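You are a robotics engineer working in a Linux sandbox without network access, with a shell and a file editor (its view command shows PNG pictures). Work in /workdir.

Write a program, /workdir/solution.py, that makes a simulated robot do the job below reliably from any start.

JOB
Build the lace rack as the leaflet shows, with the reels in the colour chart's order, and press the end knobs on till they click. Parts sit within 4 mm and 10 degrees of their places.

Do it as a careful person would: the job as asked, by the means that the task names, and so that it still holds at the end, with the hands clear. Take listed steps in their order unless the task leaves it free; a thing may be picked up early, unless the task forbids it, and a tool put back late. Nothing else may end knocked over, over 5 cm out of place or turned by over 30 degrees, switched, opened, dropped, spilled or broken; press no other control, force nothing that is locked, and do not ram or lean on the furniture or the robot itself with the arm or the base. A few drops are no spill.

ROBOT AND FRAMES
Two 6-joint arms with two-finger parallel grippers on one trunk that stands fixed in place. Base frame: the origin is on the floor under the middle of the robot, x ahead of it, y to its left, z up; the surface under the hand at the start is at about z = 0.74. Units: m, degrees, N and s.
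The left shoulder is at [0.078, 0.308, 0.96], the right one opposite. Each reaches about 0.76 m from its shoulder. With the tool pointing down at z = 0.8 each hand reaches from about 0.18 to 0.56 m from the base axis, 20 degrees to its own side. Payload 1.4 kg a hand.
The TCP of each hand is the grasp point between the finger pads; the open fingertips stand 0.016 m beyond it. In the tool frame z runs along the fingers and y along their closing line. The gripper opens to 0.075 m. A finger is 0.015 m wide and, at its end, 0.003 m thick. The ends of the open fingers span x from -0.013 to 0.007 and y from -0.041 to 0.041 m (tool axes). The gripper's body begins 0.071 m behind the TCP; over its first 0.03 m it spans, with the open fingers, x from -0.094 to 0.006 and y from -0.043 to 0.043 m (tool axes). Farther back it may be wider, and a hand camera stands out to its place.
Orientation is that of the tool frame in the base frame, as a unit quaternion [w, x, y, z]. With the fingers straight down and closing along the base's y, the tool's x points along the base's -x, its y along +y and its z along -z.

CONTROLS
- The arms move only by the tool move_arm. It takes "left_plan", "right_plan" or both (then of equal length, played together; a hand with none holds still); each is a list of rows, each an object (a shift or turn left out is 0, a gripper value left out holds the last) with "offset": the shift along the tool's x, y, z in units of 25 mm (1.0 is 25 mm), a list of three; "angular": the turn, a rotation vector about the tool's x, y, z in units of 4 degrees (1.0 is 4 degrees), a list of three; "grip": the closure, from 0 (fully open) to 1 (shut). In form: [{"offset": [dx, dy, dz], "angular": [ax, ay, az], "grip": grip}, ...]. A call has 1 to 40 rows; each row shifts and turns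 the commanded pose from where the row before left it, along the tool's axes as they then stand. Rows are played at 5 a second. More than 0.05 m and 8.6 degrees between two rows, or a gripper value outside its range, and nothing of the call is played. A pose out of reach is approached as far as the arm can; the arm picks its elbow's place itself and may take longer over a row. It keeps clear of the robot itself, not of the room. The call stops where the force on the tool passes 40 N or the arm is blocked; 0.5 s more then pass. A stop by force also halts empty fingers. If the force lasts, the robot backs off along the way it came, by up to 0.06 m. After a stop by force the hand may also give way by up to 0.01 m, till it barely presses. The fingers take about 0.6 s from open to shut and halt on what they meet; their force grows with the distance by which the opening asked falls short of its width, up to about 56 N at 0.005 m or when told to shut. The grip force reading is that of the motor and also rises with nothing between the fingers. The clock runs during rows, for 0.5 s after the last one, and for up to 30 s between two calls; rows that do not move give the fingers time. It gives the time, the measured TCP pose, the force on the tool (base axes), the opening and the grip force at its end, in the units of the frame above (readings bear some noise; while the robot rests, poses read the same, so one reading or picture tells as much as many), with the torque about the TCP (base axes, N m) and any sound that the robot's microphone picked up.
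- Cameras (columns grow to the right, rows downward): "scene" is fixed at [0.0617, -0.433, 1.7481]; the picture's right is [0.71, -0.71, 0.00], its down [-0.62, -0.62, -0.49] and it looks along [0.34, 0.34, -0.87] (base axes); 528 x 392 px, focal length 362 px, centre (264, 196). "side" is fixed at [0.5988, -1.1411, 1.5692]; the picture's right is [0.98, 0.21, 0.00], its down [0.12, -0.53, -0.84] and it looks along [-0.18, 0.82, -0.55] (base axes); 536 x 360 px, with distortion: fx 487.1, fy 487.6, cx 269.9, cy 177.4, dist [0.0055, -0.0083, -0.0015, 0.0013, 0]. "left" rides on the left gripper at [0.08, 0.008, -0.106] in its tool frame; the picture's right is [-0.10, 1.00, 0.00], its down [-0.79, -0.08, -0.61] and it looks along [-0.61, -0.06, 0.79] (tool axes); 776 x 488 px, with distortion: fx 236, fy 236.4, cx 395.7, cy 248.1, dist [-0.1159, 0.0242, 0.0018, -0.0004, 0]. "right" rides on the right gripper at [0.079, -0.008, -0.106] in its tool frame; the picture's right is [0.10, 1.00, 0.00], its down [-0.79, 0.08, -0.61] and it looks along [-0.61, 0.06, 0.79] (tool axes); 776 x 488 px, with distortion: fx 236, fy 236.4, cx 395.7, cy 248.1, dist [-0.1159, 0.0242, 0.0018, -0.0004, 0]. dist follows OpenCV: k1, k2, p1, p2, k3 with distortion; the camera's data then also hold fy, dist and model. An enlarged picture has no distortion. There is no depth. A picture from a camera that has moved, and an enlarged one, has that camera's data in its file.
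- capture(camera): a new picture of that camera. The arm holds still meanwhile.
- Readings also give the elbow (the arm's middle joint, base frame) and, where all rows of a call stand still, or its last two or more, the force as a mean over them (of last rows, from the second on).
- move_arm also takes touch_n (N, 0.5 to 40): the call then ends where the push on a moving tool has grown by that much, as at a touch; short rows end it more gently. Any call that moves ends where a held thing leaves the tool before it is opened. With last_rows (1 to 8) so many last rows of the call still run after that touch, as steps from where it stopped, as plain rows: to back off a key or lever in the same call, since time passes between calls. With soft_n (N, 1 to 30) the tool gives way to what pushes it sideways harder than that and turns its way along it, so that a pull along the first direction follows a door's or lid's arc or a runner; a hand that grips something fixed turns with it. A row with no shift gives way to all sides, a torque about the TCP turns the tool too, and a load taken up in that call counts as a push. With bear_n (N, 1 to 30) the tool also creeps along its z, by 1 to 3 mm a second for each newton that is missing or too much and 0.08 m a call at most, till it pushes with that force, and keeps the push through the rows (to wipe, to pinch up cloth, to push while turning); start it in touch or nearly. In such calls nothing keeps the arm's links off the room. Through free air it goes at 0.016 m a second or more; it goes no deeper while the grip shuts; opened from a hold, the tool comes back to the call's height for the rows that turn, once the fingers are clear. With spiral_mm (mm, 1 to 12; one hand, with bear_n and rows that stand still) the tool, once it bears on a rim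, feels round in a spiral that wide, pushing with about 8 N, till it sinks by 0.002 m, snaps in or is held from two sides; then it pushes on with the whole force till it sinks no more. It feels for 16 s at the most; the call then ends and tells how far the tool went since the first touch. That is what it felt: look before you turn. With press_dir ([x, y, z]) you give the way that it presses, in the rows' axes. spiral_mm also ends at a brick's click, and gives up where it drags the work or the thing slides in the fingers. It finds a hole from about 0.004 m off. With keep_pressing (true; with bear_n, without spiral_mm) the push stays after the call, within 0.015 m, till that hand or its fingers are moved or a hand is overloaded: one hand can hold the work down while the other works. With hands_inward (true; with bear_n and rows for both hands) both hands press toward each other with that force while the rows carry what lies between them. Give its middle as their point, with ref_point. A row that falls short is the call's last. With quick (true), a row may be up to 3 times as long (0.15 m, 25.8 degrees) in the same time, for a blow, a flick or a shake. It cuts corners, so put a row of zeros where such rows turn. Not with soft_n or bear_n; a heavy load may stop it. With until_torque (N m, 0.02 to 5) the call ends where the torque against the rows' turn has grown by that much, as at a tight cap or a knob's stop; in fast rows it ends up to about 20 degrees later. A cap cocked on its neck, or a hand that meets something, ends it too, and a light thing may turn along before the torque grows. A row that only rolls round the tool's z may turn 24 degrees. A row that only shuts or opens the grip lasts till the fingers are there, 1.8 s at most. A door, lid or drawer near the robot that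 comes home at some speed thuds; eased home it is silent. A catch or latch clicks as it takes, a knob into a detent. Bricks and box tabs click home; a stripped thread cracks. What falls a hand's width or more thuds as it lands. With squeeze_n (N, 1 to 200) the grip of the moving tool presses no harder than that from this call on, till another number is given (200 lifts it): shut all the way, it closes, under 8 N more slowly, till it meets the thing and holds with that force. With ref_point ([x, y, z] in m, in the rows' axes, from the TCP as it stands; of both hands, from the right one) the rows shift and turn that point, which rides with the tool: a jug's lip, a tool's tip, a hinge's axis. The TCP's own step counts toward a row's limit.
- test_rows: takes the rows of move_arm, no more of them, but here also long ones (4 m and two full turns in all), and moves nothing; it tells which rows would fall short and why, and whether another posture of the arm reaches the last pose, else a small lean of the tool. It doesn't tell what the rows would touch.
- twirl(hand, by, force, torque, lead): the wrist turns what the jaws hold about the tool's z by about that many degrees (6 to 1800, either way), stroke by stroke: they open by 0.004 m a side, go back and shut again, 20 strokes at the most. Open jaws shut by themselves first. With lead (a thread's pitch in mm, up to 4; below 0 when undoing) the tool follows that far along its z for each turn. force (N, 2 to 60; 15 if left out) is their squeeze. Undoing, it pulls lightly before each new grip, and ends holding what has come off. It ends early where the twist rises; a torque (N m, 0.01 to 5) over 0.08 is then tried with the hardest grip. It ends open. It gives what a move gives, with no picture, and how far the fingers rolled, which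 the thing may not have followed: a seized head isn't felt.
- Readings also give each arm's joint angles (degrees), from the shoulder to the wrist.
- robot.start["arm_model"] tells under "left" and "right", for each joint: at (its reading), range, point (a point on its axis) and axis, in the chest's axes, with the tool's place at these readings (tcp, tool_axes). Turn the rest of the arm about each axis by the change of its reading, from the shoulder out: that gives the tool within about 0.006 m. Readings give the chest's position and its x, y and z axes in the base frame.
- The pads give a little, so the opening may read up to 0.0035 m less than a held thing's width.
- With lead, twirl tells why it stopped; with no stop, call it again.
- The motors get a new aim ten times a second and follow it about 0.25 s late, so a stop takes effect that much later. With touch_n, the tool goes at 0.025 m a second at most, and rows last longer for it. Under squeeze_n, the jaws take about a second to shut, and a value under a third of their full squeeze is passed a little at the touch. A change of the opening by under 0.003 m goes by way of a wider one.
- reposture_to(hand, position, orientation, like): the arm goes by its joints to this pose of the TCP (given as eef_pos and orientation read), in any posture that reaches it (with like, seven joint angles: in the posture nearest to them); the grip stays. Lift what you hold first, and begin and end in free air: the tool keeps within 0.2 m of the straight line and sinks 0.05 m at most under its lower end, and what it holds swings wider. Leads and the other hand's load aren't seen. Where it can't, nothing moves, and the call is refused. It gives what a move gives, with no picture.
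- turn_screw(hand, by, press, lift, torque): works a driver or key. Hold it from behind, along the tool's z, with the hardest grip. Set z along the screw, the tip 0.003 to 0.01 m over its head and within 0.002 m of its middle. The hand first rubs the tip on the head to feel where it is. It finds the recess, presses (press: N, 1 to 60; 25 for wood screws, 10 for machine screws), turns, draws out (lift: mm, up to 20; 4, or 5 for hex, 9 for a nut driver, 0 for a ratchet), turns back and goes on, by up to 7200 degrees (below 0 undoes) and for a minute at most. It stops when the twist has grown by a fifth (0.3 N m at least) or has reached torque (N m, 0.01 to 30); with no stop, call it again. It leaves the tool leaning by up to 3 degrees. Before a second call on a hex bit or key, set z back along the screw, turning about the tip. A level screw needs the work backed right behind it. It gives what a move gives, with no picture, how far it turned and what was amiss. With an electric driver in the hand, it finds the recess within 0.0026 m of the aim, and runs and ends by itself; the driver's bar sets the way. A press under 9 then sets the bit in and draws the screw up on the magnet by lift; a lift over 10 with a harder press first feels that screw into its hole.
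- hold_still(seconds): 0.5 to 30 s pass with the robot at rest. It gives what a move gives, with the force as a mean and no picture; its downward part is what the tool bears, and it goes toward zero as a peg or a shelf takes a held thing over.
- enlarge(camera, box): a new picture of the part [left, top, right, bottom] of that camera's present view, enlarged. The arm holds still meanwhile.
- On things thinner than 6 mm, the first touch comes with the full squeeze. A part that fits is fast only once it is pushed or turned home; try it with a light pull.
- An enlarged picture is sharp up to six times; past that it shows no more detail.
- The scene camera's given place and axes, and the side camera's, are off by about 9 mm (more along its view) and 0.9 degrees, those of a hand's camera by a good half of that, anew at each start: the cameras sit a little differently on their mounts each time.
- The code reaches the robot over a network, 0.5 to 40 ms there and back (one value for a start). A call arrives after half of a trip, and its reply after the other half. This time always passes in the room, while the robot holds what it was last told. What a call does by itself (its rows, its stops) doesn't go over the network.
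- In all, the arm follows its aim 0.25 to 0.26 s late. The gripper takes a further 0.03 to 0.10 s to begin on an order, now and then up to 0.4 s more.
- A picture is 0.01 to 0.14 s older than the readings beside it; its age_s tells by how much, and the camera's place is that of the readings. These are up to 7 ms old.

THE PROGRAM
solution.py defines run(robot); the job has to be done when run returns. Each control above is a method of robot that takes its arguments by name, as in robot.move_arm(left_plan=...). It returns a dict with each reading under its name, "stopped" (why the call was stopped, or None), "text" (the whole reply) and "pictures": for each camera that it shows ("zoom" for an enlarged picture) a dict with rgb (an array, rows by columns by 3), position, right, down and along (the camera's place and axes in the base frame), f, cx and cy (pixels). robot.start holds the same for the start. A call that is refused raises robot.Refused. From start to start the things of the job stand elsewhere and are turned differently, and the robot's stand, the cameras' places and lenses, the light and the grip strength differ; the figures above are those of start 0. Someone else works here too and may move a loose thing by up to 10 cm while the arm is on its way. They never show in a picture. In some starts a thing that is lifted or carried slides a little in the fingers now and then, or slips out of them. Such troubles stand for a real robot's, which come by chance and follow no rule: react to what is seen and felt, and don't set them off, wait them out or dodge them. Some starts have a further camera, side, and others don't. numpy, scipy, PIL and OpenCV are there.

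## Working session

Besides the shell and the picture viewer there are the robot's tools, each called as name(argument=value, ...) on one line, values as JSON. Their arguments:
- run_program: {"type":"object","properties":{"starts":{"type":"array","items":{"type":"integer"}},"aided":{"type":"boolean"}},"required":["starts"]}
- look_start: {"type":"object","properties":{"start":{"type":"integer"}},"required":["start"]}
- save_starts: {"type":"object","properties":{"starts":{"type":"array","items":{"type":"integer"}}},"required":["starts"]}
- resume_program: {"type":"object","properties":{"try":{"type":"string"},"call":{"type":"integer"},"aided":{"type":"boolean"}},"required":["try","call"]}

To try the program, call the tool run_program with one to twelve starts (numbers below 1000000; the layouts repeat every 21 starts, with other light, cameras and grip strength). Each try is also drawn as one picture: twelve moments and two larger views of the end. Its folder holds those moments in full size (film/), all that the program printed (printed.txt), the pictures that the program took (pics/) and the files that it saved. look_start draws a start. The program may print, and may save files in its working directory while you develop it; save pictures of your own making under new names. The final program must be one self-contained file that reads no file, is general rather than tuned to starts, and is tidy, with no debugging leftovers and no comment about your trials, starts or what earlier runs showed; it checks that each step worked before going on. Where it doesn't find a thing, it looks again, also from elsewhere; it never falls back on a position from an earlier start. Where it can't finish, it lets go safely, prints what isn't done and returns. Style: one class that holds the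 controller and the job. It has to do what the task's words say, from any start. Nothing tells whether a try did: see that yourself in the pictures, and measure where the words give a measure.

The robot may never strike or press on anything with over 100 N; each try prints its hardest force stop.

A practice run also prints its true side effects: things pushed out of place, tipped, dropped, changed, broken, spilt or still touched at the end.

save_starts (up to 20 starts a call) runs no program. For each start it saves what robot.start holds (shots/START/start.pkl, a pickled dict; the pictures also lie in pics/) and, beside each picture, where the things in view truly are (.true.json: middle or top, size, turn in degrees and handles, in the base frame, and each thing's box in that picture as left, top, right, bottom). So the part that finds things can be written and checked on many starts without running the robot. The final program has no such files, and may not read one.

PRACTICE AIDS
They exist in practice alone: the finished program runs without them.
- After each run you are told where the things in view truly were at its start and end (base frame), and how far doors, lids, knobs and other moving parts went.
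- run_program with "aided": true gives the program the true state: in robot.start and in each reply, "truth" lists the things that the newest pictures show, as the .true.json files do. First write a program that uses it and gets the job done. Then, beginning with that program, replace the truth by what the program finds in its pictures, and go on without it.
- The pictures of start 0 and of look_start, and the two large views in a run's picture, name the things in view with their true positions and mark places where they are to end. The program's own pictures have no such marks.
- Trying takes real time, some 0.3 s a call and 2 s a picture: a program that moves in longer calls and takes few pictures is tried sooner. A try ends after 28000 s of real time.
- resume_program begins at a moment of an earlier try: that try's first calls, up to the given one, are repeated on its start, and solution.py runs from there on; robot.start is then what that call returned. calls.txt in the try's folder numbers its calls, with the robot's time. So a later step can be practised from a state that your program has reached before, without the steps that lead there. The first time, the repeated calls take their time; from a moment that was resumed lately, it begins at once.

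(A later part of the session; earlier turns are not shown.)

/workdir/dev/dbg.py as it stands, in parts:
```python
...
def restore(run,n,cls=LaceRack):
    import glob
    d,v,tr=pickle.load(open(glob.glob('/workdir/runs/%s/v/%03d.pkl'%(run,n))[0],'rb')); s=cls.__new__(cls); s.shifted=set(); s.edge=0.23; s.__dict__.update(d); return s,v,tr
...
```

View /workdir/runs/022_start135/film.png

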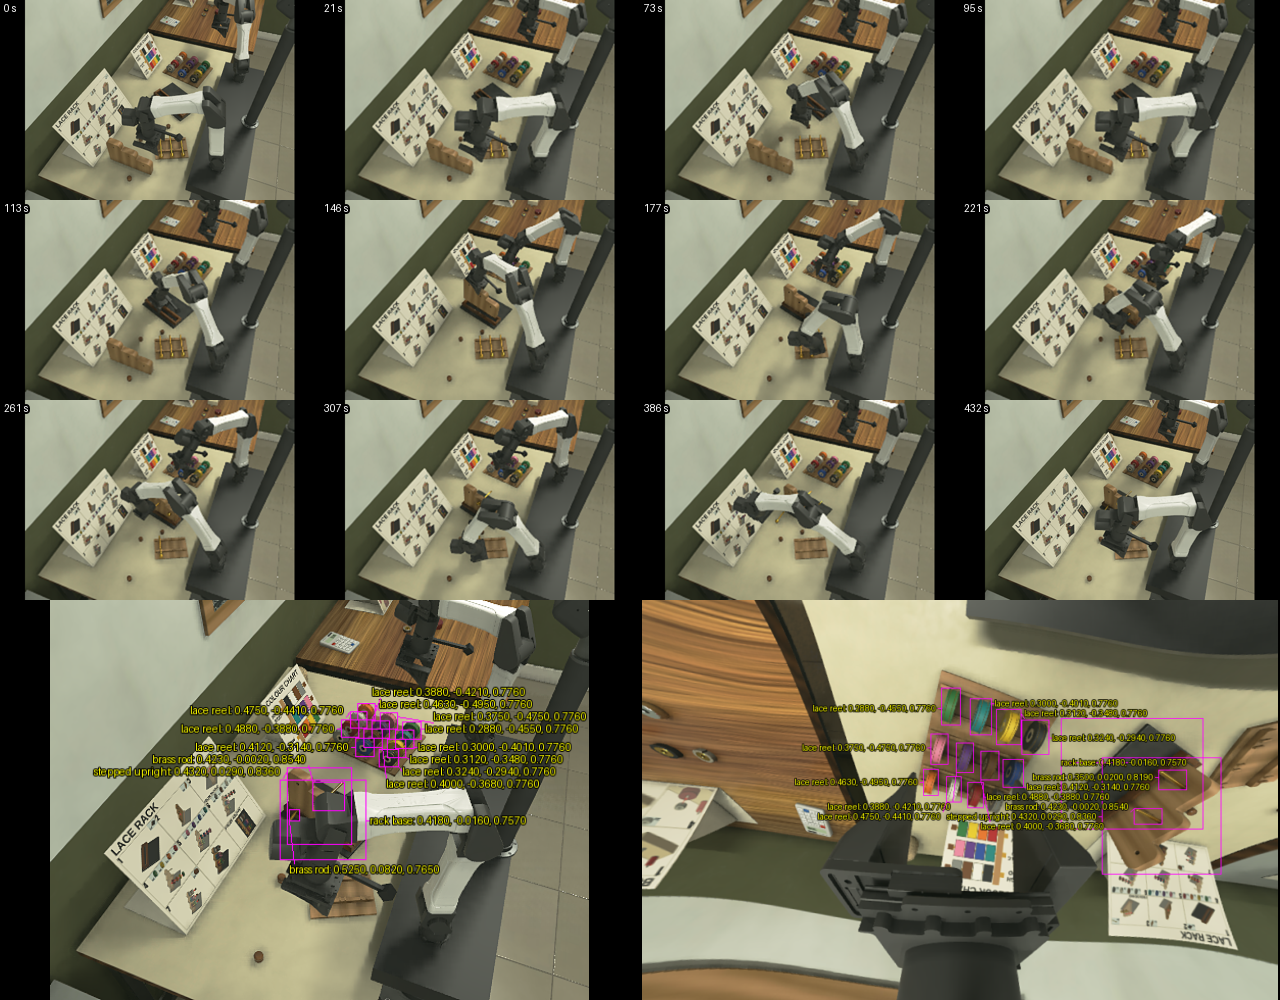

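```bash
cd /workdir/runs; awk '$1>=160 && $1<=360' 022_start135/trace.txt | cut -c1-210
```

```text
  160  96    pic 35 right z1.9 base n 83 sup 0.74 sur 0.9 [ 0.  -0.  -0.  -0.  -0.1 -0. ]
  160  96    pic 35 right z1.9 upright n 97 sup 0.60 sur 1.6 [ 0.4 -0.  -0.2 -0.2  0.4 -0. ]
  160  96    truth upright [432.  29. 836.] yaw -107.0 tilt 0 | belief-truth [-12.2  -3.3   0.2] yaw -107.6
  160  96 STEP the low rod
  160  96 PICK low rod left 0.1371
  168  99    pic 36 left z2.6 low rod n 46 sup 0.86 sur 0.4 [-1.9 -1.9  0.7 -0.   0.1 -0.2]
  168  99    pic 36 left z2.6 low rod n 49 sup 0.43 sur 1.9 [ 9.8 -0.2 -4.6 -0.1  0.1  2. ]
  168  99   ends 0.6547 0.4416
  168  99    pic 36 left z2.6 low rod n 46 sup 0.86 sur 0.9 [-1.8 -2.   0.6 -0.1  0.2 -0.2]
  170 101    pic 37 left z2.1 low rod n 62 sup 0.83 sur 0.5 [ 0.3  0.2 -0.2  0.   0.1 -0.2]
  174 106 at grasp low rod [ 1.5  0.7 -0.2  0.  -0.1  0. ]
  177 109    pic 38 left z1.8 low rod n 28 sup 0.94 sur 1.3 [ 2.   0.2 -0.2  0.2 -0.4  0.3]
  177 109    pic 38 left z1.8 low rod n 28 sup 0.96 sur 0.6 [ 2.1  0.4  0.4  0.3  0.9 -0.3]
  183 112    pic 39 left z1.8 low rod n 28 sup 0.93 sur 0.4 [ 0.1 -0.  -0.1  0.   0.6 -0.3]
  183 112    pic 39 left z1.8 low rod n 28 sup 0.96 sur 0.5 [ 0.5  0.2  0.5  0.1  3.4 -1.6]
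  183 113    pic 40 left z1.5 upright n 40 sup 0.53 sur 1.4 [ 1.  -1.8  1.1 -0.2 -0.1  0.2]
  183 113    pic 40 left z1.5 upright n 39 sup 0.50 sur 1.1 [ 1.  -1.8  1.1 -0.3 -0.1  0.2]
  183 113    pic 40 left z1.5 base n 84 sup 0.53 sur 1.3 [-0.7 -0.3 -0.5 -0.1  0.1 -0.1]
  183 113    pic 40 left z1.5 base n 74 sup 0.55 sur 1.3 [ 1.1 -1.7 -3.6 -0.3  0.2 -0.8]
  183 113 tip [-59.    4.5  -2.6]
  183 114    pic 41 right z1.7 upright n 128 sup 0.71 sur 2.2 [-2.  -0.9  2.9 -0.2  0.9 -0.3]
  183 114    pic 41 right z1.7 base n 74 sup 0.81 sur 1.3 [-0.1 -0.  -0.6 -0.1 -0.1 -0. ]
  183 115    pic 42 right z4.8 low rod n 31 sup 0.46 sur 1.1 [-0.3  1.1  1.2 -0.1  0.1 -0.3]
  183 115    pic 42 right z4.8 low rod n 27 sup 0.85 sur 0.9 [-2.5  1.5  2.1  0.  -0.2 -0.5]
  183 115   SHIFTED low rod left
  183 115 tip [-61.4   4.1  -0.3]
  186 117    pic 43 left z1.0 upright n 72 sup 0.73 sur 1.9 [ 0.2  1.3 -0.5 -0.  -0.4 -0.2]
  186 117    pic 43 left z1.0 base n 86 sup 0.85 sur 2.4 [ 1.1 -0.6 -0.4 -0.3 -0.2 -0.1]
  186 118    pic 44 left z1.8 low rod n 28 sup 0.82 sur 0.4 [ 0.9  0.  -0.2  0.  -0.9  0.2]
  186 118    pic 44 left z1.8 low rod n 29 sup 0.83 sur 1.0 [ 4.9 -1.  -2.1  0.1 -3.   1.4]
  186 118 tip [-11.    1.8  -0.1]
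  188 119   line up [-0.3  0.1 -0.4]
  190 120 by joints [5.3 1.3 1.6]
  190 121    pic 45 left z1.0 upright n 113 sup 0.81 sur 1.4 [ 2.3  0.4  0.3 -0.1  2.1 -0.3]
  190 121    pic 45 left z1.0 base n 80 sup 0.87 sur 2.7 [ 2.3 -0.2 -0.7 -0.2 -0.  -0.1]
  190 121    pic 45 left z1.0 low rod n 18 sup 0.74 sur 0.2 [-0.   0.  -0.1  0.   0.1  0.2]
  190 121    pic 45 left z1.0 low rod n 18 sup 0.73 sur 0.2 [-0.1 -0.2 -0.4  0.1  0.7  0. ]
  190 121 seen [0.7 1.4 0.2] [-0.2  0.4  0.5 -0.2  2.6  0. ]
  190 121 MISSED HOLE
  193 123    pic 46 left z1.8 low rod n 28 sup 0.92 sur 0.8 [ 1.6 -0.6 -0.6 -0.2  3.4 -1.3]
  193 123    pic 46 left z1.8 low rod n 28 sup 0.93 sur 0.7 [ 1.8 -0.7 -0.7 -0.2  4.3 -1.7]
  193 124    pic 47 left z1.5 upright n 41 sup 0.46 sur 2.5 [-2.7 -0.7 -0.4 -0.1  0.4  0.8]
  193 124    pic 47 left z1.5 upright n 44 sup 0.77 sur 1.5 [-3.  -0.4 -1.  -0.4 -0.4  0.2]
  193 124   SHIFTED upright base
  193 124    pic 47 left z1.5 base n 76 sup 0.54 sur 1.9 [-1.4 -1.2 -0.2  0.1  0.1 -0.3]
  193 124    pic 47 left z1.5 base n 74 sup 0.60 sur 0.6 [-1.2 -1.5 -1.6 -0.   0.1 -0.3]
  193 124 tip [-55.4  -0.4  -4.7]
  193 125    pic 48 right z1.7 upright n 129 sup 0.66 sur 3.5 [ 0.6 -0.4 -0.1  0.1  1.1 -0.3]
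  193 125    pic 48 right z1.7 base n 74 sup 0.80 sur 1.0 [-0.2  0.  -0.3 -0.1 -0.1  0.1]
  193 126    pic 49 right z4.8 low rod n 28 sup 0.77 sur 1.5 [-0.9  1.   2.6 -0.3 -1.6  0.5]
  193 126    pic 49 right z4.8 low rod n 26 sup 0.76 sur 0.8 [-2.7  0.8  1.2 -0.  -1.1  0.4]
  193 126 tip [-56.3  -1.1  -0.7]
  196 128    pic 50 left z1.0 upright n 73 sup 0.78 sur 1.9 [ 2.4  0.6  0.4  0.  -0.1 -0.2]
  196 128    pic 50 left z1.0 base n 87 sup 0.89 sur 0.9 [-0.2  0.  -0.6 -0.1  0.1  0. ]
  196 129    pic 51 left z1.7 low rod n 28 sup 0.78 sur 1.8 [-0.6 -0.2 -0.6  0.1 -0.2  0.1]
  196 129    pic 51 left z1.7 low rod n 28 sup 0.81 sur 0.4 [-0.7 -0.6 -1.3  0.2  0.1  0. ]
  196 129 tip [-16.1  -0.6  -1.6]
  197 130   line up [-0.4  0.1  0.9]
  199 131 by joints [6.5 1.2 1.5]
  199 132    pic 52 left z1.0 upright n 113 sup 0.82 sur 1.7 [ 2.8 -0.   1.   0.   2.1 -0.3]
  199 132    pic 52 left z1.0 base n 79 sup 0.89 sur 2.1 [ 1.7 -0.  -0.7 -0.1  0.  -0.1]
  199 132    pic 52 left z1.0 low rod n 19 sup 0.75 sur 0.1 [-0.   0.1 -0.1  0.  -0.   0.1]
  199 132    pic 52 left z1.0 low rod n 26 sup 0.55 sur 0.4 [-1.   0.1  0.4 -0.   2.6 -0.9]
  199 132 seen [ 1.4  1.1 -0.2] [ 0.3  0.3  0.4 -0.2  2.3  0. ]
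  199 132 MISSED HOLE
  202 134    pic 53 left z1.8 low rod n 28 sup 0.94 sur 0.7 [ 1.3 -0.6 -0.6 -0.1  2.8 -1. ]
  202 134    pic 53 left z1.8 low rod n 28 sup 0.94 sur 0.6 [ 1.4 -0.7 -0.8 -0.1  3.4 -1.3]
  202 135    pic 54 left z1.5 upright n 45 sup 0.47 sur 2.3 [-2.1 -0.7  1.2 -0.3 -0.1  0.5]
  202 135    pic 54 left z1.5 upright n 50 sup 0.71 sur 1.3 [-2.5 -0.5 -1.1 -0.3 -0.3  0.2]
  202 135   SHIFTED upright base
  202 135    pic 54 left z1.5 base n 85 sup 0.55 sur 2.7 [-2.1 -1.  -0.9 -0.3 -0.1  0.3]
  202 135    pic 54 left z1.5 base n 72 sup 0.54 sur 0.7 [-0.8 -1.7 -1.5 -0.1  0.2 -0.3]
  202 135 tip [-54.2   0.9  -3.4]
  202 136    pic 55 right z1.7 upright n 129 sup 0.69 sur 1.9 [0.4 0.1 0.  0.  0.6 0. ]
  202 136    pic 55 right z1.7 base n 74 sup 0.80 sur 1.3 [ 0.3  0.2 -0.2 -0.1 -0.1  0. ]
  202 137    pic 56 right z4.8 low rod n 33 sup 0.70 sur 1.1 [-0.7 -0.4 -0.6 -0.  -3.8  1.6]
  202 137    pic 56 right z4.8 low rod n 30 sup 0.71 sur 0.6 [-1.6 -0.6 -1.2 -0.  -3.5  1.6]
  202 137 tip [-55.    0.3   0.4]
  205 139    pic 57 left z1.0 upright n 72 sup 0.81 sur 1.0 [ 1.1  0.4  0.2  0.  -0.1 -0.2]
  205 139    pic 57 left z1.0 base n 85 sup 0.88 sur 1.0 [ 0.4 -0.  -0.  -0.  -0.  -0.1]
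  205 140    pic 58 left z1.8 low rod n 28 sup 0.71 sur 0.2 [ 0.1 -0.  -0.  -0.   0.   0. ]
  205 140    pic 58 left z1.8 low rod n 28 sup 0.82 sur 0.4 [-0.7 -0.6 -1.2  0.1 -0.   0. ]
  205 140 tip [-15.    1.1   0. ]
  206 141   line up [ 0.2  0.1 -0.2]
  208 142 by joints [19.6 -0.7  1.1]
  208 143    pic 59 left z1.0 upright n 62 sup 0.90 sur 0.2 [ 0.2 -0.   0.1  0.1  0.2  0.1]
  208 143    pic 59 left z1.0 base n 68 sup 0.90 sur 1.1 [ 0.9 -0.3 -0.4 -0.1  0.1 -0.2]
  208 143    pic 59 left z1.0 low rod n 10 sup 0.54 sur 0.3 [ 0.   0.2 -0.1  0.   0.1  0.1]
  208 143    pic 59 left z1.0 low rod n 10 sup 0.55 sur 0.2 [ 0.1  0.2  0.1  0.1 -0.7  0.6]
  208 143 seen [18.5 -0.2  0.7] [-0.3  0.5  0.5 -0.   0.3  0.1]
  214 148    pic 60 left z1.5 upright n 65 sup 0.74 sur 1.6 [-1.8 -0.6 -1.4 -0.3 -0.5 -0.1]
  214 148    pic 60 left z1.5 low rod n 68 sup 0.75 sur 0.5 [ 0.1 -0.3  0.   0.   0.1  0.1]
  216 151 head [ 0.3  0.6  1.1 -0.3 -0.2 -0.2]
  218 153 pushed 39.9407 [-2.5 -0.5 -0.5  0.3  0.1  0.3] [0.6, 1.0, -1.7]
  221 154 pushed 110 [-1.5 -0.3 -0.1  0.  -0.   0.2] [5.5, 0.9, -2.5]
  222 155 pushed 115 [-0.4  0.3 -0.1  0.   0.1  0.1] [4.5, 0.7, -3.2]
  223 156 pushed 114 [ 0.4  0.8  0.2 -0.  -0.   0. ] [-2.5, 0.7, -3.5]
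  224 157 pushed 114 [-2.5  0.1 -0.2  0.2 -0.3  0.1] [-2.9, -0.9, 0.5]
  226 160    pic 61 left z1.5 upright n 106 sup 0.77 sur 0.8 [-1.1 -0.2  0.  -0.2  0.4  0.1]
  226 160    pic 61 left z1.5 low rod n 72 sup 0.78 sur 1.2 [ 1.6 -0.6 -0.7  0.   1.2 -0.5]
  226 160 home [-0.7 -0.4 -0.7 -0.   1.1 -0.5]
  226 160    truth low rod [350.  20. 819.] yaw -18.0 tilt 90 | belief-truth [-12.2  -2.6   1.8] yaw -108.0
  226 160 STEP the middle rod
  226 160 PICK middle rod left 0.4963
  231 163    pic 62 left z2.5 middle rod n 45 sup 0.47 sur 0.7 [-0.8  3.8  0.6  0.  -0.   2.1]
  231 163    pic 62 left z2.5 middle rod n 60 sup 0.30 sur 1.3 [ 2.1 -2.1  2.4 -0.   0.   5.2]
  231 163   ends 0.4581 0.3751
  231 163    pic 62 left z2.5 middle rod n 44 sup 0.48 sur 1.8 [-1.2  3.1 -0.4  0.1  0.2  1.7]
  231 163    pic 62 left z2.5 middle rod n 43 sup 0.86 sur 0.4 [-1.3  1.4 -0.6  0.   0.2  0.1]
  231 163   SHIFTED middle rod rod tray
  233 165    pic 63 left z2.1 middle rod n 63 sup 0.83 sur 0.5 [ 0.4  0.2 -0.3  0.   0.2 -0.1]
  237 170 at grasp middle rod [ 0.5  2.6 -0.4 -0.4 -0.1 -0.3]
  240 173    pic 64 left z1.8 middle rod n 28 sup 0.95 sur 1.3 [ 2.   0.1 -0.2  0.2 -0.4  0.3]
  240 173    pic 64 left z1.8 middle rod n 28 sup 0.97 sur 0.6 [ 2.2  0.3  0.2  0.3  1.1 -0.5]
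  245 176    pic 65 left z1.8 middle rod n 28 sup 0.96 sur 0.3 [ 0.1 -0.  -0.1  0.   0.4 -0.2]
  245 176    pic 65 left z1.8 middle rod n 28 sup 0.98 sur 0.3 [ 0.3  0.1  0.1  0.1  1.9 -0.9]
  245 177    pic 66 left z1.0 upright n 46 sup 0.86 sur 2.1 [ 2.2 -1.6 -1.3 -0.1  0.  -0.3]
  245 177    pic 66 left z1.0 base n 77 sup 0.83 sur 1.0 [-0.2 -0.8 -0.3 -0.2 -0.1  0. ]
  245 177 tip [-62.4   3.3   0.5]
  245 178    pic 67 right z1.9 upright n 124 sup 0.67 sur 2.5 [ 2.8  0.9  1.  -0.3  0.4 -0.2]
  245 178    pic 67 right z1.9 base n 55 sup 0.81 sur 1.8 [-1.3  0.5 -0.3 -0.   0.1 -0. ]
  245 179    pic 68 right z4.8 middle rod n 29 sup 0.74 sur 1.7 [-0.4  1.5  2.  -0.1  0.1 -0.3]
  245 179    pic 68 right z4.8 middle rod n 28 sup 0.71 sur 0.9 [-2.5  1.7  2.3  0.3  2.1 -0.7]
  245 179 tip [-63.1   3.2   2.6]
  248 181    pic 69 left z1.0 upright n 111 sup 0.77 sur 1.0 [ 0.9  0.8  0.4  0.1 -0.2 -0.1]
  248 181    pic 69 left z1.0 base n 75 sup 0.88 sur 0.6 [ 0.  -0.1 -0.  -0.   0.1 -0.1]
  248 182    pic 70 left z1.8 middle rod n 28 sup 0.89 sur 0.4 [ 0.1 -0.  -0.  -0.  -0.   0. ]
  248 182    pic 70 left z1.8 middle rod n 28 sup 0.91 sur 0.3 [ 0.1 -0.7 -1.3  0.1 -1.8  0.9]
  248 182 tip [-12.2   4.4   0.7]
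  249 183   line up [-0.3 -1.6  0. ]
  250 184   line up [ 0.3 -2.  -0.2]
  251 185   line up [ 0.2 -0.3 -0.3]
  253 186 by joints [8.5 1.2 0.9]
  253 187    pic 71 left z1.0 upright n 152 sup 0.78 sur 1.6 [ 2.1  0.5  1.   0.1  2.2 -0.1]
  253 187    pic 71 left z1.0 base n 66 sup 0.91 sur 1.8 [ 1.7  0.2 -0.1  0.  -0.1 -0.1]
  253 187    pic 71 left z1.0 middle rod n 19 sup 0.72 sur 0.4 [-0.3  0.  -0.1  0.   0.1  0. ]
  253 187    pic 71 left z1.0 middle rod n 19 sup 0.66 sur 0.4 [-1.2 -0.  -0.2  0.1  1.7 -0.7]
  253 187 seen [ 1.7  1.2 -0.9] [ 0.1  0.6  0.6 -0.2  2.6 -0.1]
  253 187 MISSED HOLE
  256 189    pic 72 left z1.8 middle rod n 30 sup 0.83 sur 1.1 [ 4.1 -1.2 -2.2 -0.  -2.7  1.1]
  256 189    pic 72 left z1.8 middle rod n 30 sup 0.85 sur 0.9 [ 4.2 -1.7 -3.3  0.1 -3.5  1.5]
  256 190    pic 73 left z1.0 upright n 65 sup 0.83 sur 1.8 [-2.4  0.1 -0.8 -0.2 -0.1  0.1]
  256 190    pic 73 left z1.0 base n 76 sup 0.78 sur 1.5 [-0.2 -0.7 -0.  -0.2 -0.2  0.1]
  256 190 tip [-49.3   0.2   2.5]
  256 191    pic 74 right z1.9 upright n 125 sup 0.68 sur 1.6 [ 0.3 -0.1  0.4 -0.2  0.4 -0. ]
  256 191    pic 74 right z1.9 base n 54 sup 0.79 sur 0.9 [-0.2 -0.  -0.2 -0.1 -0.   0.1]
  256 192    pic 75 right z4.8 middle rod n 32 sup 0.47 sur 1.2 [-0.5  1.5  3.1 -0.2  0.3 -0.4]
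  256 192    pic 75 right z4.8 middle rod n 29 sup 0.64 sur 0.9 [-2.8  2.   3.1  0.1  2.1 -1.2]
  256 192   SHIFTED middle rod left
  256 192 tip [-52.2   0.3   3.2]
  259 194    pic 76 left z1.0 upright n 114 sup 0.75 sur 1.8 [ 1.7  0.4  0.3  0.1  0.1 -0.2]
  259 194    pic 76 left z1.0 base n 75 sup 0.89 sur 0.6 [ 0.3 -0.1 -0.  -0.  -0.  -0.1]
  259 195    pic 77 left z1.7 middle rod n 28 sup 0.89 sur 1.2 [-2.1 -0.6 -0.2 -0.3  1.3 -0.2]
  259 195    pic 77 left z1.7 middle rod n 30 sup 0.87 sur 0.7 [ 1.6 -1.5 -2.5 -0.1 -2.4  1.4]
  259 195 tip [-16.3   2.3  -3.4]
  260 196   line up [ 0.9  1.5 -0.6]
  261 197   line up [-0.3  0.  -0. ]
  263 198 by joints [7.7 1.4 0.4]
  263 199    pic 78 left z1.0 upright n 151 sup 0.78 sur 1.5 [ 2.5 -0.1  0.6  0.1  2.2 -0.1]
  263 199    pic 78 left z1.0 base n 67 sup 0.91 sur 1.8 [ 1.7 -0.  -0.2  0.  -0.  -0.1]
  263 199    pic 78 left z1.0 middle rod n 19 sup 0.75 sur 0.2 [-0.2 -0.  -0.2  0.  -0.  -0. ]
  263 199    pic 78 left z1.0 middle rod n 19 sup 0.67 sur 0.3 [-0.8 -0.1 -0.4  0.1  1.4 -0.8]
  263 199 seen [ 1.   1.3 -1.4] [ 0.2  0.2  0.4 -0.1  2.5 -0.1]
  263 199 MISSED HOLE
  266 201    pic 79 left z1.8 middle rod n 30 sup 0.85 sur 1.3 [ 5.  -1.2 -2.4  0.  -3.2  1.4]
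  266 201    pic 79 left z1.8 middle rod n 30 sup 0.87 sur 1.0 [ 5.2 -2.  -3.9  0.2 -5.   2.3]
  266 202    pic 80 left z1.0 upright n 64 sup 0.81 sur 1.7 [-2.1  0.1 -1.  -0.2 -0.1  0.1]
  266 202    pic 80 left z1.0 base n 76 sup 0.79 sur 1.3 [-0.2 -0.6 -0.  -0.2 -0.1  0.1]
  266 202 tip [-50.4  -2.2   1.4]
  266 203    pic 81 right z1.9 upright n 124 sup 0.68 sur 1.5 [ 0.2  0.2  0.4 -0.2  0.3  0. ]
  266 203    pic 81 right z1.9 base n 54 sup 0.77 sur 1.2 [-0.3  0.2 -0.1 -0.  -0.   0.1]
  266 204    pic 82 right z4.8 middle rod n 29 sup 0.54 sur 1.3 [-0.5  1.8  3.8 -0.3  1.1 -0.8]
  266 204    pic 82 right z4.8 middle rod n 30 sup 0.62 sur 0.9 [-2.2  2.3  3.9 -0.   2.4 -1.4]
  266 204 tip [-51.1  -2.8   4. ]
  269 206    pic 83 left z1.0 upright n 102 sup 0.76 sur 1.5 [ 1.5  0.4  0.2  0.1  0.  -0.2]
  269 206    pic 83 left z1.0 base n 75 sup 0.89 sur 0.4 [ 0.1 -0.1 -0.1 -0.   0.  -0.1]
  269 207    pic 84 left z1.7 middle rod n 30 sup 0.60 sur 0.3 [-0.  -0.1 -0.2  0.  -0.   0.1]
  269 207    pic 84 left z1.7 middle rod n 32 sup 0.78 sur 0.9 [ 2.8 -1.3 -2.8  0.2 -2.7  1.4]
  269 207   SHIFTED middle rod left
  271 209    pic 85 left z1.7 middle rod n 32 sup 0.60 sur 0.5 [ 0.2 -0.4 -0.9  0.1  0.8 -0.3]
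  271 209    pic 85 left z1.7 middle rod n 28 sup 0.98 sur 1.4 [-5.5 -0.   0.1  0.   6.1 -2.7]
  271 209   SHIFTED middle rod left
  271 210    pic 86 left z1.0 upright n 34 sup 0.87 sur 2.2 [-2.4  0.2 -1.3 -0.   0.1  0.1]
  271 210    pic 86 left z1.0 base n 77 sup 0.83 sur 0.9 [ 0.2 -0.4  0.  -0.2 -0.1  0.1]
  271 210 tip [-64.2  -0.   -9.1]
  271 211    pic 87 right z1.9 upright n 125 sup 0.68 sur 0.7 [ 0.1 -0.   0.2 -0.   0.1 -0. ]
  271 211    pic 87 right z1.9 base n 54 sup 0.79 sur 1.0 [-0.2  0.1 -0.1 -0.  -0.   0. ]
  271 212    pic 88 right z4.8 middle rod n 29 sup 0.65 sur 1.1 [-0.7  1.3  2.  -0.2 -1.5  0.6]
  271 212    pic 88 right z4.8 middle rod n 28 sup 0.70 sur 0.9 [-2.8  1.3  1.9  0.2  0.5  0.3]
  271 212 tip [-64.6  -0.2  -4.9]
  274 214    pic 89 left z1.0 upright n 121 sup 0.74 sur 1.5 [ 1.6  0.4  0.6  0.1 -0.  -0.1]
  274 214    pic 89 left z1.0 base n 76 sup 0.90 sur 0.5 [ 0.1 -0.2 -0.  -0.   0.  -0.1]
  274 215    pic 90 left z1.7 middle rod n 28 sup 0.89 sur 0.3 [ 0.1 -0.1 -0.1 -0.  -0.1  0. ]
  274 215    pic 90 left z1.7 middle rod n 28 sup 0.89 sur 0.2 [ 0.3 -0.4 -0.6  0.   0.6 -0.2]
  274 215 tip [-12.6  -1.   -0.4]
  275 216   line up [-1.1  2.5  2.1]
  276 217   line up [-0.1 -2.6 -1.8]
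  277 218   line up [-0.5  1.  -1.1]
  278 219   line up [-0.6 -0.4  0.4]
  280 220 by joints [20.5  0.2  1.2]
  280 221    pic 91 left z1.0 upright n 86 sup 0.87 sur 0.6 [ 0.1 -0.6  0.5  0.1  0.2  0.1]
  280 221    pic 91 left z1.0 base n 52 sup 0.93 sur 0.9 [ 0.8  0.  -0.1  0.  -0.  -0.1]
  280 221    pic 91 left z1.0 middle rod n 10 sup 0.59 sur 0.2 [ 0.   0.1 -0.   0.   0.   0.1]
  280 221    pic 91 left z1.0 middle rod n 10 sup 0.60 sur 0.2 [ 0.1 -0.1 -0.1  0.  -0.6  0.7]
  280 221 seen [19.8  1.5  0.4] [-0.6 -0.2  0.4 -0.   0.4  0.1]
  287 226    pic 92 left z1.6 upright n 92 sup 0.77 sur 1.5 [-1.4  1.4 -1.  -0.1 -0.3  0.1]
  287 226    pic 92 left z1.6 middle rod n 68 sup 0.76 sur 1.0 [ 0.8  0.2  0.5 -0.   0.6  0.4]
  289 228 head [-0.3  0.4  0.3 -0.2  0.1 -0.1]
  291 230 pushed 40.3891 [-0.2 -0.4 -0.2  0.  -0.2 -0.1] [4.5, -0.3, -4.4]
  294 231 pushed 110 [-1.5  0.2 -0.7 -0.1 -0.4 -0.4] [4.8, -0.7, -1.0]
  294 232 pushed 115 [ 0.5  0.2  0.3  0.2  0.  -0.1] [1.8, 0.6, -2.1]
  295 233 pushed 114 [1.4 0.2 1.3 0.2 0.2 0.1] [-3.3, 0.9, 0.2]
  296 234 pushed 114 [-1.3  0.1  0.9 -0.1 -0.4 -0. ] [-7.2, 1.9, 0.6]
  299 237    pic 93 left z1.8 upright n 96 sup 0.81 sur 0.7 [-0.7  0.8  0.2  0.   0.1  0.1]
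  299 237    pic 93 left z1.8 middle rod n 71 sup 0.85 sur 1.1 [-0.1  0.1 -0.6  0.   1.2  0.6]
  299 237 home [-0.6  0.3 -0.6 -0.   1.2  0.6]
  299 237    truth middle rod [422.  -2. 854.] yaw -17.0 tilt 90 | belief-truth [-12.   -3.3   0.9] yaw -106.8
  299 237 STEP the high rod
  299 237 PICK high rod left 0.8122
  304 240    pic 94 left z2.6 high rod n 55 sup 0.49 sur 0.6 [-0.9  2.2 -1.3  0.  -0.   1.7]
  304 240    pic 94 left z2.6 high rod n 71 sup 0.30 sur 1.0 [ 0.9 -2.6  1.9 -0.  -0.1  3.4]
  304 240   ends 0.4703 0.3731
  304 240    pic 94 left z2.6 high rod n 55 sup 0.49 sur 1.7 [-0.9  2.3 -1.2  0.1 -0.1  1.7]
  304 240    pic 94 left z2.6 high rod n 55 sup 0.48 sur 0.7 [-0.9  2.3 -1.3  0.  -0.1  1.7]
  305 242    pic 95 left z2.1 high rod n 81 sup 0.76 sur 2.6 [-0.1 -0.1 -0.5 -0.  -0.1 -0.9]
  308 245 at grasp high rod [ 1.4 -0.3  0.3  0.1  0.2 -0.1]
  311 248    pic 96 left z1.8 high rod n 28 sup 0.79 sur 0.7 [ 0.9 -0.1 -0.3  0.   0.5 -0. ]
  311 248    pic 96 left z1.8 high rod n 28 sup 0.84 sur 0.6 [ 1.3 -0.2 -0.6  0.1  2.6 -0.6]
  316 251    pic 97 left z1.8 high rod n 28 sup 0.92 sur 0.4 [ 0.1 -0.  -0.2  0.   0.6 -0.1]
  316 251    pic 97 left z1.8 high rod n 30 sup 0.82 sur 1.5 [ 6.2 -0.7 -2.6  0.2 -3.   1. ]
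  316 252    pic 98 left z1.5 upright n 64 sup 0.70 sur 1.9 [ 1.4 -1.2 -0.6 -0.4  0.3  0. ]
  316 252    pic 98 left z1.5 base n 74 sup 0.80 sur 1.8 [-0.2  0.  -0.4  0.1 -0.3 -0.2]
  316 252 tip [-63.1   1.8  -0.1]
  316 253    pic 99 right z2.2 upright n 120 sup 0.70 sur 1.7 [ 1.7  1.7  0.7  0.1  0.2 -0.3]
  316 253    pic 99 right z2.2 base n 68 sup 0.68 sur 1.4 [-0.7 -0.4 -0.3 -0.1  0.2 -0. ]
  316 254    pic 100 right z4.8 high rod n 26 sup 0.74 sur 1.4 [-0.4  0.4  1.2 -0.  -1.4  0.3]
  316 254    pic 100 right z4.8 high rod n 28 sup 0.77 sur 0.6 [-1.8  0.6  1.5  0.1  0.1 -0.1]
  316 254 tip [-63.6   0.9   2.4]
  319 256    pic 101 left z1.5 upright n 113 sup 0.70 sur 1.0 [ 0.8  0.2  0.3  0.1 -0.2 -0.2]
  319 256    pic 101 left z1.5 base n 69 sup 0.93 sur 0.8 [-0.1 -0.2  0.  -0.1  0.1  0.1]
  319 257    pic 102 left z1.8 high rod n 28 sup 0.88 sur 0.3 [ 0.1  0.  -0.1  0.  -0.  -0. ]
  319 257    pic 102 left z1.8 high rod n 28 sup 0.88 sur 0.3 [ 0.3  0.  -0.3  0.2  1.1 -0.3]
  319 257 tip [-13.2  -1.3  -4.3]
  321 258   line up [ 2.   0.4 -2.3]
  322 259   line up [-0.2  0.7  0.1]
  324 260 by joints [9.  1.3 0.4]
  324 261    pic 103 left z1.0 upright n 142 sup 0.75 sur 1.7 [ 1.9 -0.1  0.8  0.3  2.3 -0.1]
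  324 261    pic 103 left z1.0 base n 61 sup 0.88 sur 1.6 [ 1.4 -0.4  0.  -0.  -0.  -0.1]
  324 261    pic 103 left z1.0 high rod n 19 sup 0.85 sur 0.3 [-0.2  0.1 -0.2  0.   0.1  0.1]
  324 261    pic 103 left z1.0 high rod n 19 sup 0.84 sur 0.4 [-0.7 -0.2 -0.6  0.1  1.2 -0. ]
  324 261 seen [ 1.3  2.7 -1.7] [-0.1  0.4  0.8  0.   2.7  0. ]
  324 261 MISSED HOLE
  327 263    pic 104 left z1.8 high rod n 30 sup 0.83 sur 1.3 [ 5.  -0.9 -2.6  0.  -2.5  0.6]
  327 263    pic 104 left z1.8 high rod n 30 sup 0.84 sur 1.0 [ 5.1 -1.2 -3.8  0.1 -3.2  0.8]
  327 264    pic 105 left z1.5 upright n 55 sup 0.78 sur 2.1 [-2.7  1.1 -0.5 -0.1  0.1  0.2]
  327 264    pic 105 left z1.5 base n 76 sup 0.81 sur 1.7 [-0.2 -0.5 -0.1 -0.2 -0.3  0.2]
  327 264 tip [-52.6   0.    1.4]
  327 265    pic 106 right z2.1 upright n 120 sup 0.70 sur 1.1 [ 0.1  0.   0.5 -0.1  0.2 -0. ]
  327 265    pic 106 right z2.1 base n 68 sup 0.65 sur 0.8 [-0.2 -0.2 -0.2 -0.   0.1 -0. ]
  327 266    pic 107 right z4.8 high rod n 29 sup 0.73 sur 1.5 [-0.5  1.2  3.8 -0.2 -0.1 -0.3]
  327 266    pic 107 right z4.8 high rod n 28 sup 0.79 sur 1.0 [-3.   1.3  2.8  0.3  0.9 -0.6]
  327 266 tip [-53.2  -1.2   5.1]
  330 268    pic 108 left z1.0 upright n 142 sup 0.64 sur 2.4 [ 2.6  0.3  0.8  0.1 -0.6 -0.3]
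  330 268    pic 108 left z1.0 base n 68 sup 0.84 sur 1.8 [-0.9 -0.3 -0.2 -0.1  0.2 -0. ]
  330 269    pic 109 left z1.7 high rod n 30 sup 0.77 sur 0.6 [ 0.1 -0.2 -0.7  0.  -0.6  0.3]
  330 269    pic 109 left z1.7 high rod n 30 sup 0.75 sur 0.7 [ 1.3 -0.9 -2.7  0.1 -0.8  0.5]
  330 269 tip [-14.8   0.9   1.5]
  331 270   line up [ 0.2 -0.4 -1.2]
  332 271   line up [0.2 3.  3.3]
  333 272   line up [-0.2  1.9  1.9]
  334 273   line up [ 0.2 -1.7 -2.7]
  336 274 by joints [11.5  0.4 -3.3]
  336 275    pic 110 left z1.0 upright n 145 sup 0.74 sur 1.6 [ 0.8 -0.4  0.8  0.3  2.8  0.1]
  336 275    pic 110 left z1.0 base n 46 sup 0.87 sur 1.2 [ 1.  -0.6 -0.2 -0.  -0.1 -0. ]
  336 275    pic 110 left z1.0 high rod n 20 sup 0.73 sur 0.2 [ 0.  -0.  -0.5  0.  -0.2  0.1]
  336 275    pic 110 left z1.0 high rod n 20 sup 0.75 sur 0.6 [-0.4 -0.2 -1.   0.1  3.2 -0.7]
  336 275 seen [ 4.1  1.7 -5.3] [-0.2  0.4  0.6  0.1  2.9  0.1]
  336 275 MISSED HOLE
  339 277    pic 111 left z1.8 high rod n 32 sup 0.74 sur 1.6 [ 5.9 -1.3 -3.6  0.  -1.5  0.7]
  339 277    pic 111 left z1.8 high rod n 32 sup 0.76 sur 1.3 [ 6.1 -1.6 -4.7  0.1 -1.4  0.7]
  339 278    pic 112 left z1.4 upright n 47 sup 0.83 sur 1.9 [-2.4  1.  -1.  -0.   0.1  0.1]
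  339 278    pic 112 left z1.4 base n 77 sup 0.79 sur 2.0 [-0.2 -0.7  0.  -0.2 -0.3  0.2]
  339 278 tip [-51.5  -1.5  -1.2]
  339 279    pic 113 right z2.1 upright n 120 sup 0.70 sur 0.9 [ 0.1  0.1  0.3 -0.   0.1  0. ]
  339 279    pic 113 right z2.1 base n 67 sup 0.70 sur 0.8 [ 0.1 -0.1 -0.2 -0.   0.   0. ]
  339 280    pic 114 right z4.7 high rod n 32 sup 0.48 sur 1.5 [ 0.6  0.5 -0.5  0.1  3.9 -1. ]
  339 280    pic 114 right z4.7 high rod n 28 sup 0.71 sur 1.4 [-4.3  1.5  3.8  0.1 -0.7 -0.8]
  339 280   SHIFTED high rod left
  339 280 tip [-55.7  -3.4   3. ]
  342 282    pic 115 left z1.0 upright n 138 sup 0.72 sur 2.2 [ 2.4  0.1  1.   0.3 -0.5 -0.2]
  342 282    pic 115 left z1.0 base n 64 sup 0.85 sur 1.5 [-0.7 -0.2 -0.1 -0.1  0.1 -0. ]
  342 283    pic 116 left z1.8 high rod n 32 sup 0.60 sur 1.3 [ 3.5 -0.1 -1.1  0.3 -3.5  0.8]
  342 283    pic 116 left z1.8 high rod n 32 sup 0.79 sur 1.2 [ 3.7 -1.3 -3.8  0.2 -1.3  1.2]
  342 283   SHIFTED high rod left
  344 285    pic 117 left z1.8 high rod n 32 sup 0.54 sur 0.8 [ 0.4 -0.3 -0.9  0.1  1.2 -0.3]
  344 285    pic 117 left z1.8 high rod n 36 sup 0.68 sur 2.1 [ 8.5 -0.9 -3.5  0.3 -2.4  0.5]
  344 285   SHIFTED high rod left
  344 286    pic 118 left z1.6 upright n 22 sup 0.94 sur 2.1 [-2.7  0.8 -0.5  0.   0.2 -0. ]
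  344 286    pic 118 left z1.6 base n 77 sup 0.75 sur 2.6 [ 0.2 -0.5 -1.8 -0.1 -0.3  0.3]
  344 286 tip [-50.1  -0.5   0.8]
  344 287    pic 119 right z2.2 upright n 120 sup 0.72 sur 0.6 [-0.1  0.   0.2 -0.   0.   0. ]
  344 287    pic 119 right z2.2 base n 67 sup 0.68 sur 0.5 [-0.  -0.  -0.1  0.   0.   0. ]
  344 288    pic 120 right z4.7 high rod n 36 sup 0.38 sur 1.3 [ 0.3  0.6  1.6 -0.1  5.9 -1.8]
  344 288    pic 120 right z4.7 high rod n 33 sup 0.47 sur 1.1 [-2.6  1.   3.  -0.  -1.  -1. ]
  344 288 tip [-50.1  -0.5   0.7]
  347 290    pic 121 left z1.0 upright n 111 sup 0.69 sur 1.7 [ 1.7  0.2  1.2  0.1 -0.3 -0.2]
  347 290    pic 121 left z1.0 base n 65 sup 0.86 sur 1.4 [-0.6 -0.3 -0.  -0.1  0.1  0. ]
  347 291    pic 122 left z1.7 high rod n 36 sup 0.59 sur 0.4 [ 0.1 -0.2 -0.7  0.1  0.   0.1]
  347 291    pic 122 left z1.7 high rod n 38 sup 0.68 sur 0.6 [ 2.5 -0.4 -1.7  0.2 -1.7  0.6]
  347 291 tip [-13.1   0.7  -3.1]
  348 292   line up [ 0.  -0.6 -1.3]
  349 293   line up [0.4 0.2 0.3]
  351 294 by joints [19.9 -0.2 -0.5]
  351 295    pic 123 left z1.0 upright n 78 sup 0.90 sur 0.4 [-0.5 -0.4 -0.2  0.1  0.4  0.1]
  351 295    pic 123 left z1.0 base n 40 sup 0.90 sur 0.5 [ 0.2 -0.3  0.  -0.1  0.   0. ]
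  351 295    pic 123 left z1.0 high rod n 16 sup 0.90 sur 0.2 [ 0.   0.1 -0.4  0.1  0.   0.1]
  351 295    pic 123 left z1.0 high rod n 16 sup 0.91 sur 0.2 [-0.2  0.  -0.6  0.2  0.9 -0.2]
  351 295 seen [19.3  1.1 -0.9] [-0.3  0.4  0.4  0.   0.4  0. ]
  354 297   >> ['heard: thud']
  357 300    pic 124 left z1.5 upright n 55 sup 0.77 sur 1.0 [-0.5  1.  -0.4 -0.1 -0.4  0.1]
  357 300    pic 124 left z1.5 high rod n 72 sup 0.16 sur 0.7 [-0.6 -0.4 -0.8  0.  -0.9  0.4]
  357 300    pic 124 left z1.5 high rod n 74 sup 0.15 sur 1.2 [-5.5  0.1  0.7 -0.   0.6 -0.2]
  357 300 UNSEEN HEAD high rod
  357 301    pic 125 left z1.5 base n 77 sup 0.76 sur 0.7 [-0.3 -0.1  0.  -0.1  0.1  0.1]
  357 301    pic 125 left z1.5 upright n 56 sup 0.78 sur 0.3 [-0.   0.1 -0.  -0.  -0.  -0. ]
  357 301    pic 125 left z1.5 high rod n 76 sup 0.16 sur 1.2 [-8.7 -0.3 -0.1  0.   0.2 -0.1]
  357 301    pic 125 left z1.5 high rod n 76 sup 0.16 sur 0.9 [-8.8 -0.4  0.   0.   0.5  0. ]
  357 301 TROUBLE the head of the high rod does not show
```

```bash
cd /workdir/runs; for d in 022_*; do echo -n "$d: "; grep -E "MISSED HOLE|STEP the (low|middle|high) rod" $d/trace.txt | awk '{printf "%s ", ($3=="STEP")? $5 : "x"}'; echo; done; cd ../dev; python3 - <<'E'
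from dbg import *
s,v,tr=restore('022_start135',44)
for t in tr: print(t)
E
```

```text
022_start126: low middle high 
022_start127: low middle high 
022_start128: low low middle middle high high x x x x x high x x high high high 
022_start130: low low middle high 
022_start131: low low low middle middle high high x x x x x x high x x x 
022_start132: low middle high 
022_start133: low middle x x high x x 
022_start134: low middle high 
022_start135: low x x middle x x high x x high high high high high 
022_start136: low middle high high high high high high 
022_start137: low middle high x 
022_start138: low middle high 
{'name': 'rack base', 'centre': [0.418, -0.016, 0.757], 'size': [0.185, 0.256, 0.034], 'yaw': -107.0, 'tilt': 0, 'foot_top_z': [0.74, 0.774]}
{'name': 'stepped upright', 'centre': [0.432, 0.029, 0.836], 'size': [0.028, 0.225, 0.168], 'yaw': -107.0, 'tilt': 0, 'foot_top_z': [0.752, 0.92]}
{'name': 'brass rod', 'centre': [0.388, 0.136, 0.82], 'size': [0.02, 0.02, 0.131], 'yaw': -16.0, 'tilt': 91, 'foot_top_z': [0.804, 0.835]}
{'name': 'lace reel', 'centre': [0.488, -0.388, 0.776], 'size': [0.056, 0.056, 0.018], 'yaw': 90.0, 'tilt': 90, 'foot_top_z': [0.748, 0.804]}
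{'name': 'lace reel', 'centre': [0.463, -0.495, 0.776], 'size': [0.056, 0.056, 0.018], 'yaw': 90.0, 'tilt': 90, 'foot_top_z': [0.748, 0.804]}
{'name': 'lace reel', 'centre': [0.312, -0.348, 0.776], 'size': [0.056, 0.056, 0.018], 'yaw': 90.0, 'tilt': 90, 'foot_top_z': [0.748, 0.804]}
{'name': 'lace reel', 'centre': [0.288, -0.455, 0.776], 'size': [0.056, 0.056, 0.018], 'yaw': 90.0, 'tilt': 90, 'foot_top_z': [0.748, 0.804]}
{'name': 'brass rod', 'centre': [0.302, 0.225, 0.764], 'size': [0.02, 0.02, 0.131], 'yaw': -155.0, 'tilt': 90, 'foot_top_z': [0.752, 0.776]}
{'name': 'lace reel', 'centre': [0.3, -0.401, 0.776], 'size': [0.056, 0.056, 0.018], 'yaw': 90.0, 'tilt': 90, 'foot_top_z': [0.748, 0.804]}
{'name': 'lace reel', 'centre': [0.412, -0.314, 0.776], 'size': [0.056, 0.056, 0.018], 'yaw': 90.0, 'tilt': 90, 'foot_top_z': [0.748, 0.804]}
{'name': 'lace reel', 'centre': [0.388, -0.421, 0.776], 'size': [0.056, 0.056, 0.018], 'yaw': 90.0, 'tilt': 90, 'foot_top_z': [0.748, 0.804]}
{'name': 'lace reel', 'centre': [0.375, -0.475, 0.776], 'size': [0.056, 0.056, 0.018], 'yaw': 90.0, 'tilt': 90, 'foot_top_z': [0.748, 0.804]}
{'name': 'brass rod', 'centre': [0.351, 0.247, 0.764], 'size': [0.02, 0.02, 0.131], 'yaw': 25.0, 'tilt': 90, 'foot_top_z': [0.752, 0.776]}
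{'name': 'lace reel', 'centre': [0.324, -0.294, 0.776], 'size': [0.056, 0.056, 0.018], 'yaw': 90.0, 'tilt': 90, 'foot_top_z': [0.748, 0.804]}
{'name': 'lace reel', 'centre': [0.475, -0.441, 0.776], 'size': [0.056, 0.056, 0.018], 'yaw': 90.0, 'tilt': 90, 'foot_top_z': [0.748, 0.804]}
{'name': 'lace reel', 'centre': [0.4, -0.368, 0.776], 'size': [0.056, 0.056, 0.018], 'yaw': 90.0, 'tilt': 90, 'foot_top_z': [0.748, 0.804]}
```

```bash
cd /workdir/dev; cat sv2.py; python3 sv2.py "022_start135:42:low rod" "022_start135:41:upright,base" "022_start135:44:low rod" "022_start135:45:upright,low rod"
```

```text
from dbg import *
import sys
ims=[]
for spec in sys.argv[1:]:
    run,n,names=spec.split(':'); s,v,_=restore(run,int(n),Off); ims.append(overlay(v,[s.match(v,k) for k in names.split(',') if k]))
show(ims,2 if len(ims)>1 else 1,0.8 if len(ims)>4 else 1)
   pic 42 right z4.8 low rod n 31 sup 0.46 sur 1.1 [-0.3  1.1  1.2 -0.1  0.1 -0.3]
   pic 41 right z1.7 upright n 128 sup 0.71 sur 2.2 [-2.  -0.9  2.9 -0.2  0.9 -0.3]
   pic 41 right z1.7 base n 75 sup 0.85 sur 1.4 [-2.4 -1.   0.8 -0.2  0.4 -0.3]
   pic 44 left z1.8 low rod n 28 sup 0.82 sur 0.4 [ 0.9  0.  -0.2  0.  -0.9  0.2]
   pic 45 left z1.0 upright n 113 sup 0.81 sur 1.4 [ 2.3  0.4  0.3 -0.1  2.1 -0.3]
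   pic 45 left z1.0 low rod n 16 sup 0.75 sur 0.3 [ 0.   0.  -0.1  0.   0.1  0.2]
```

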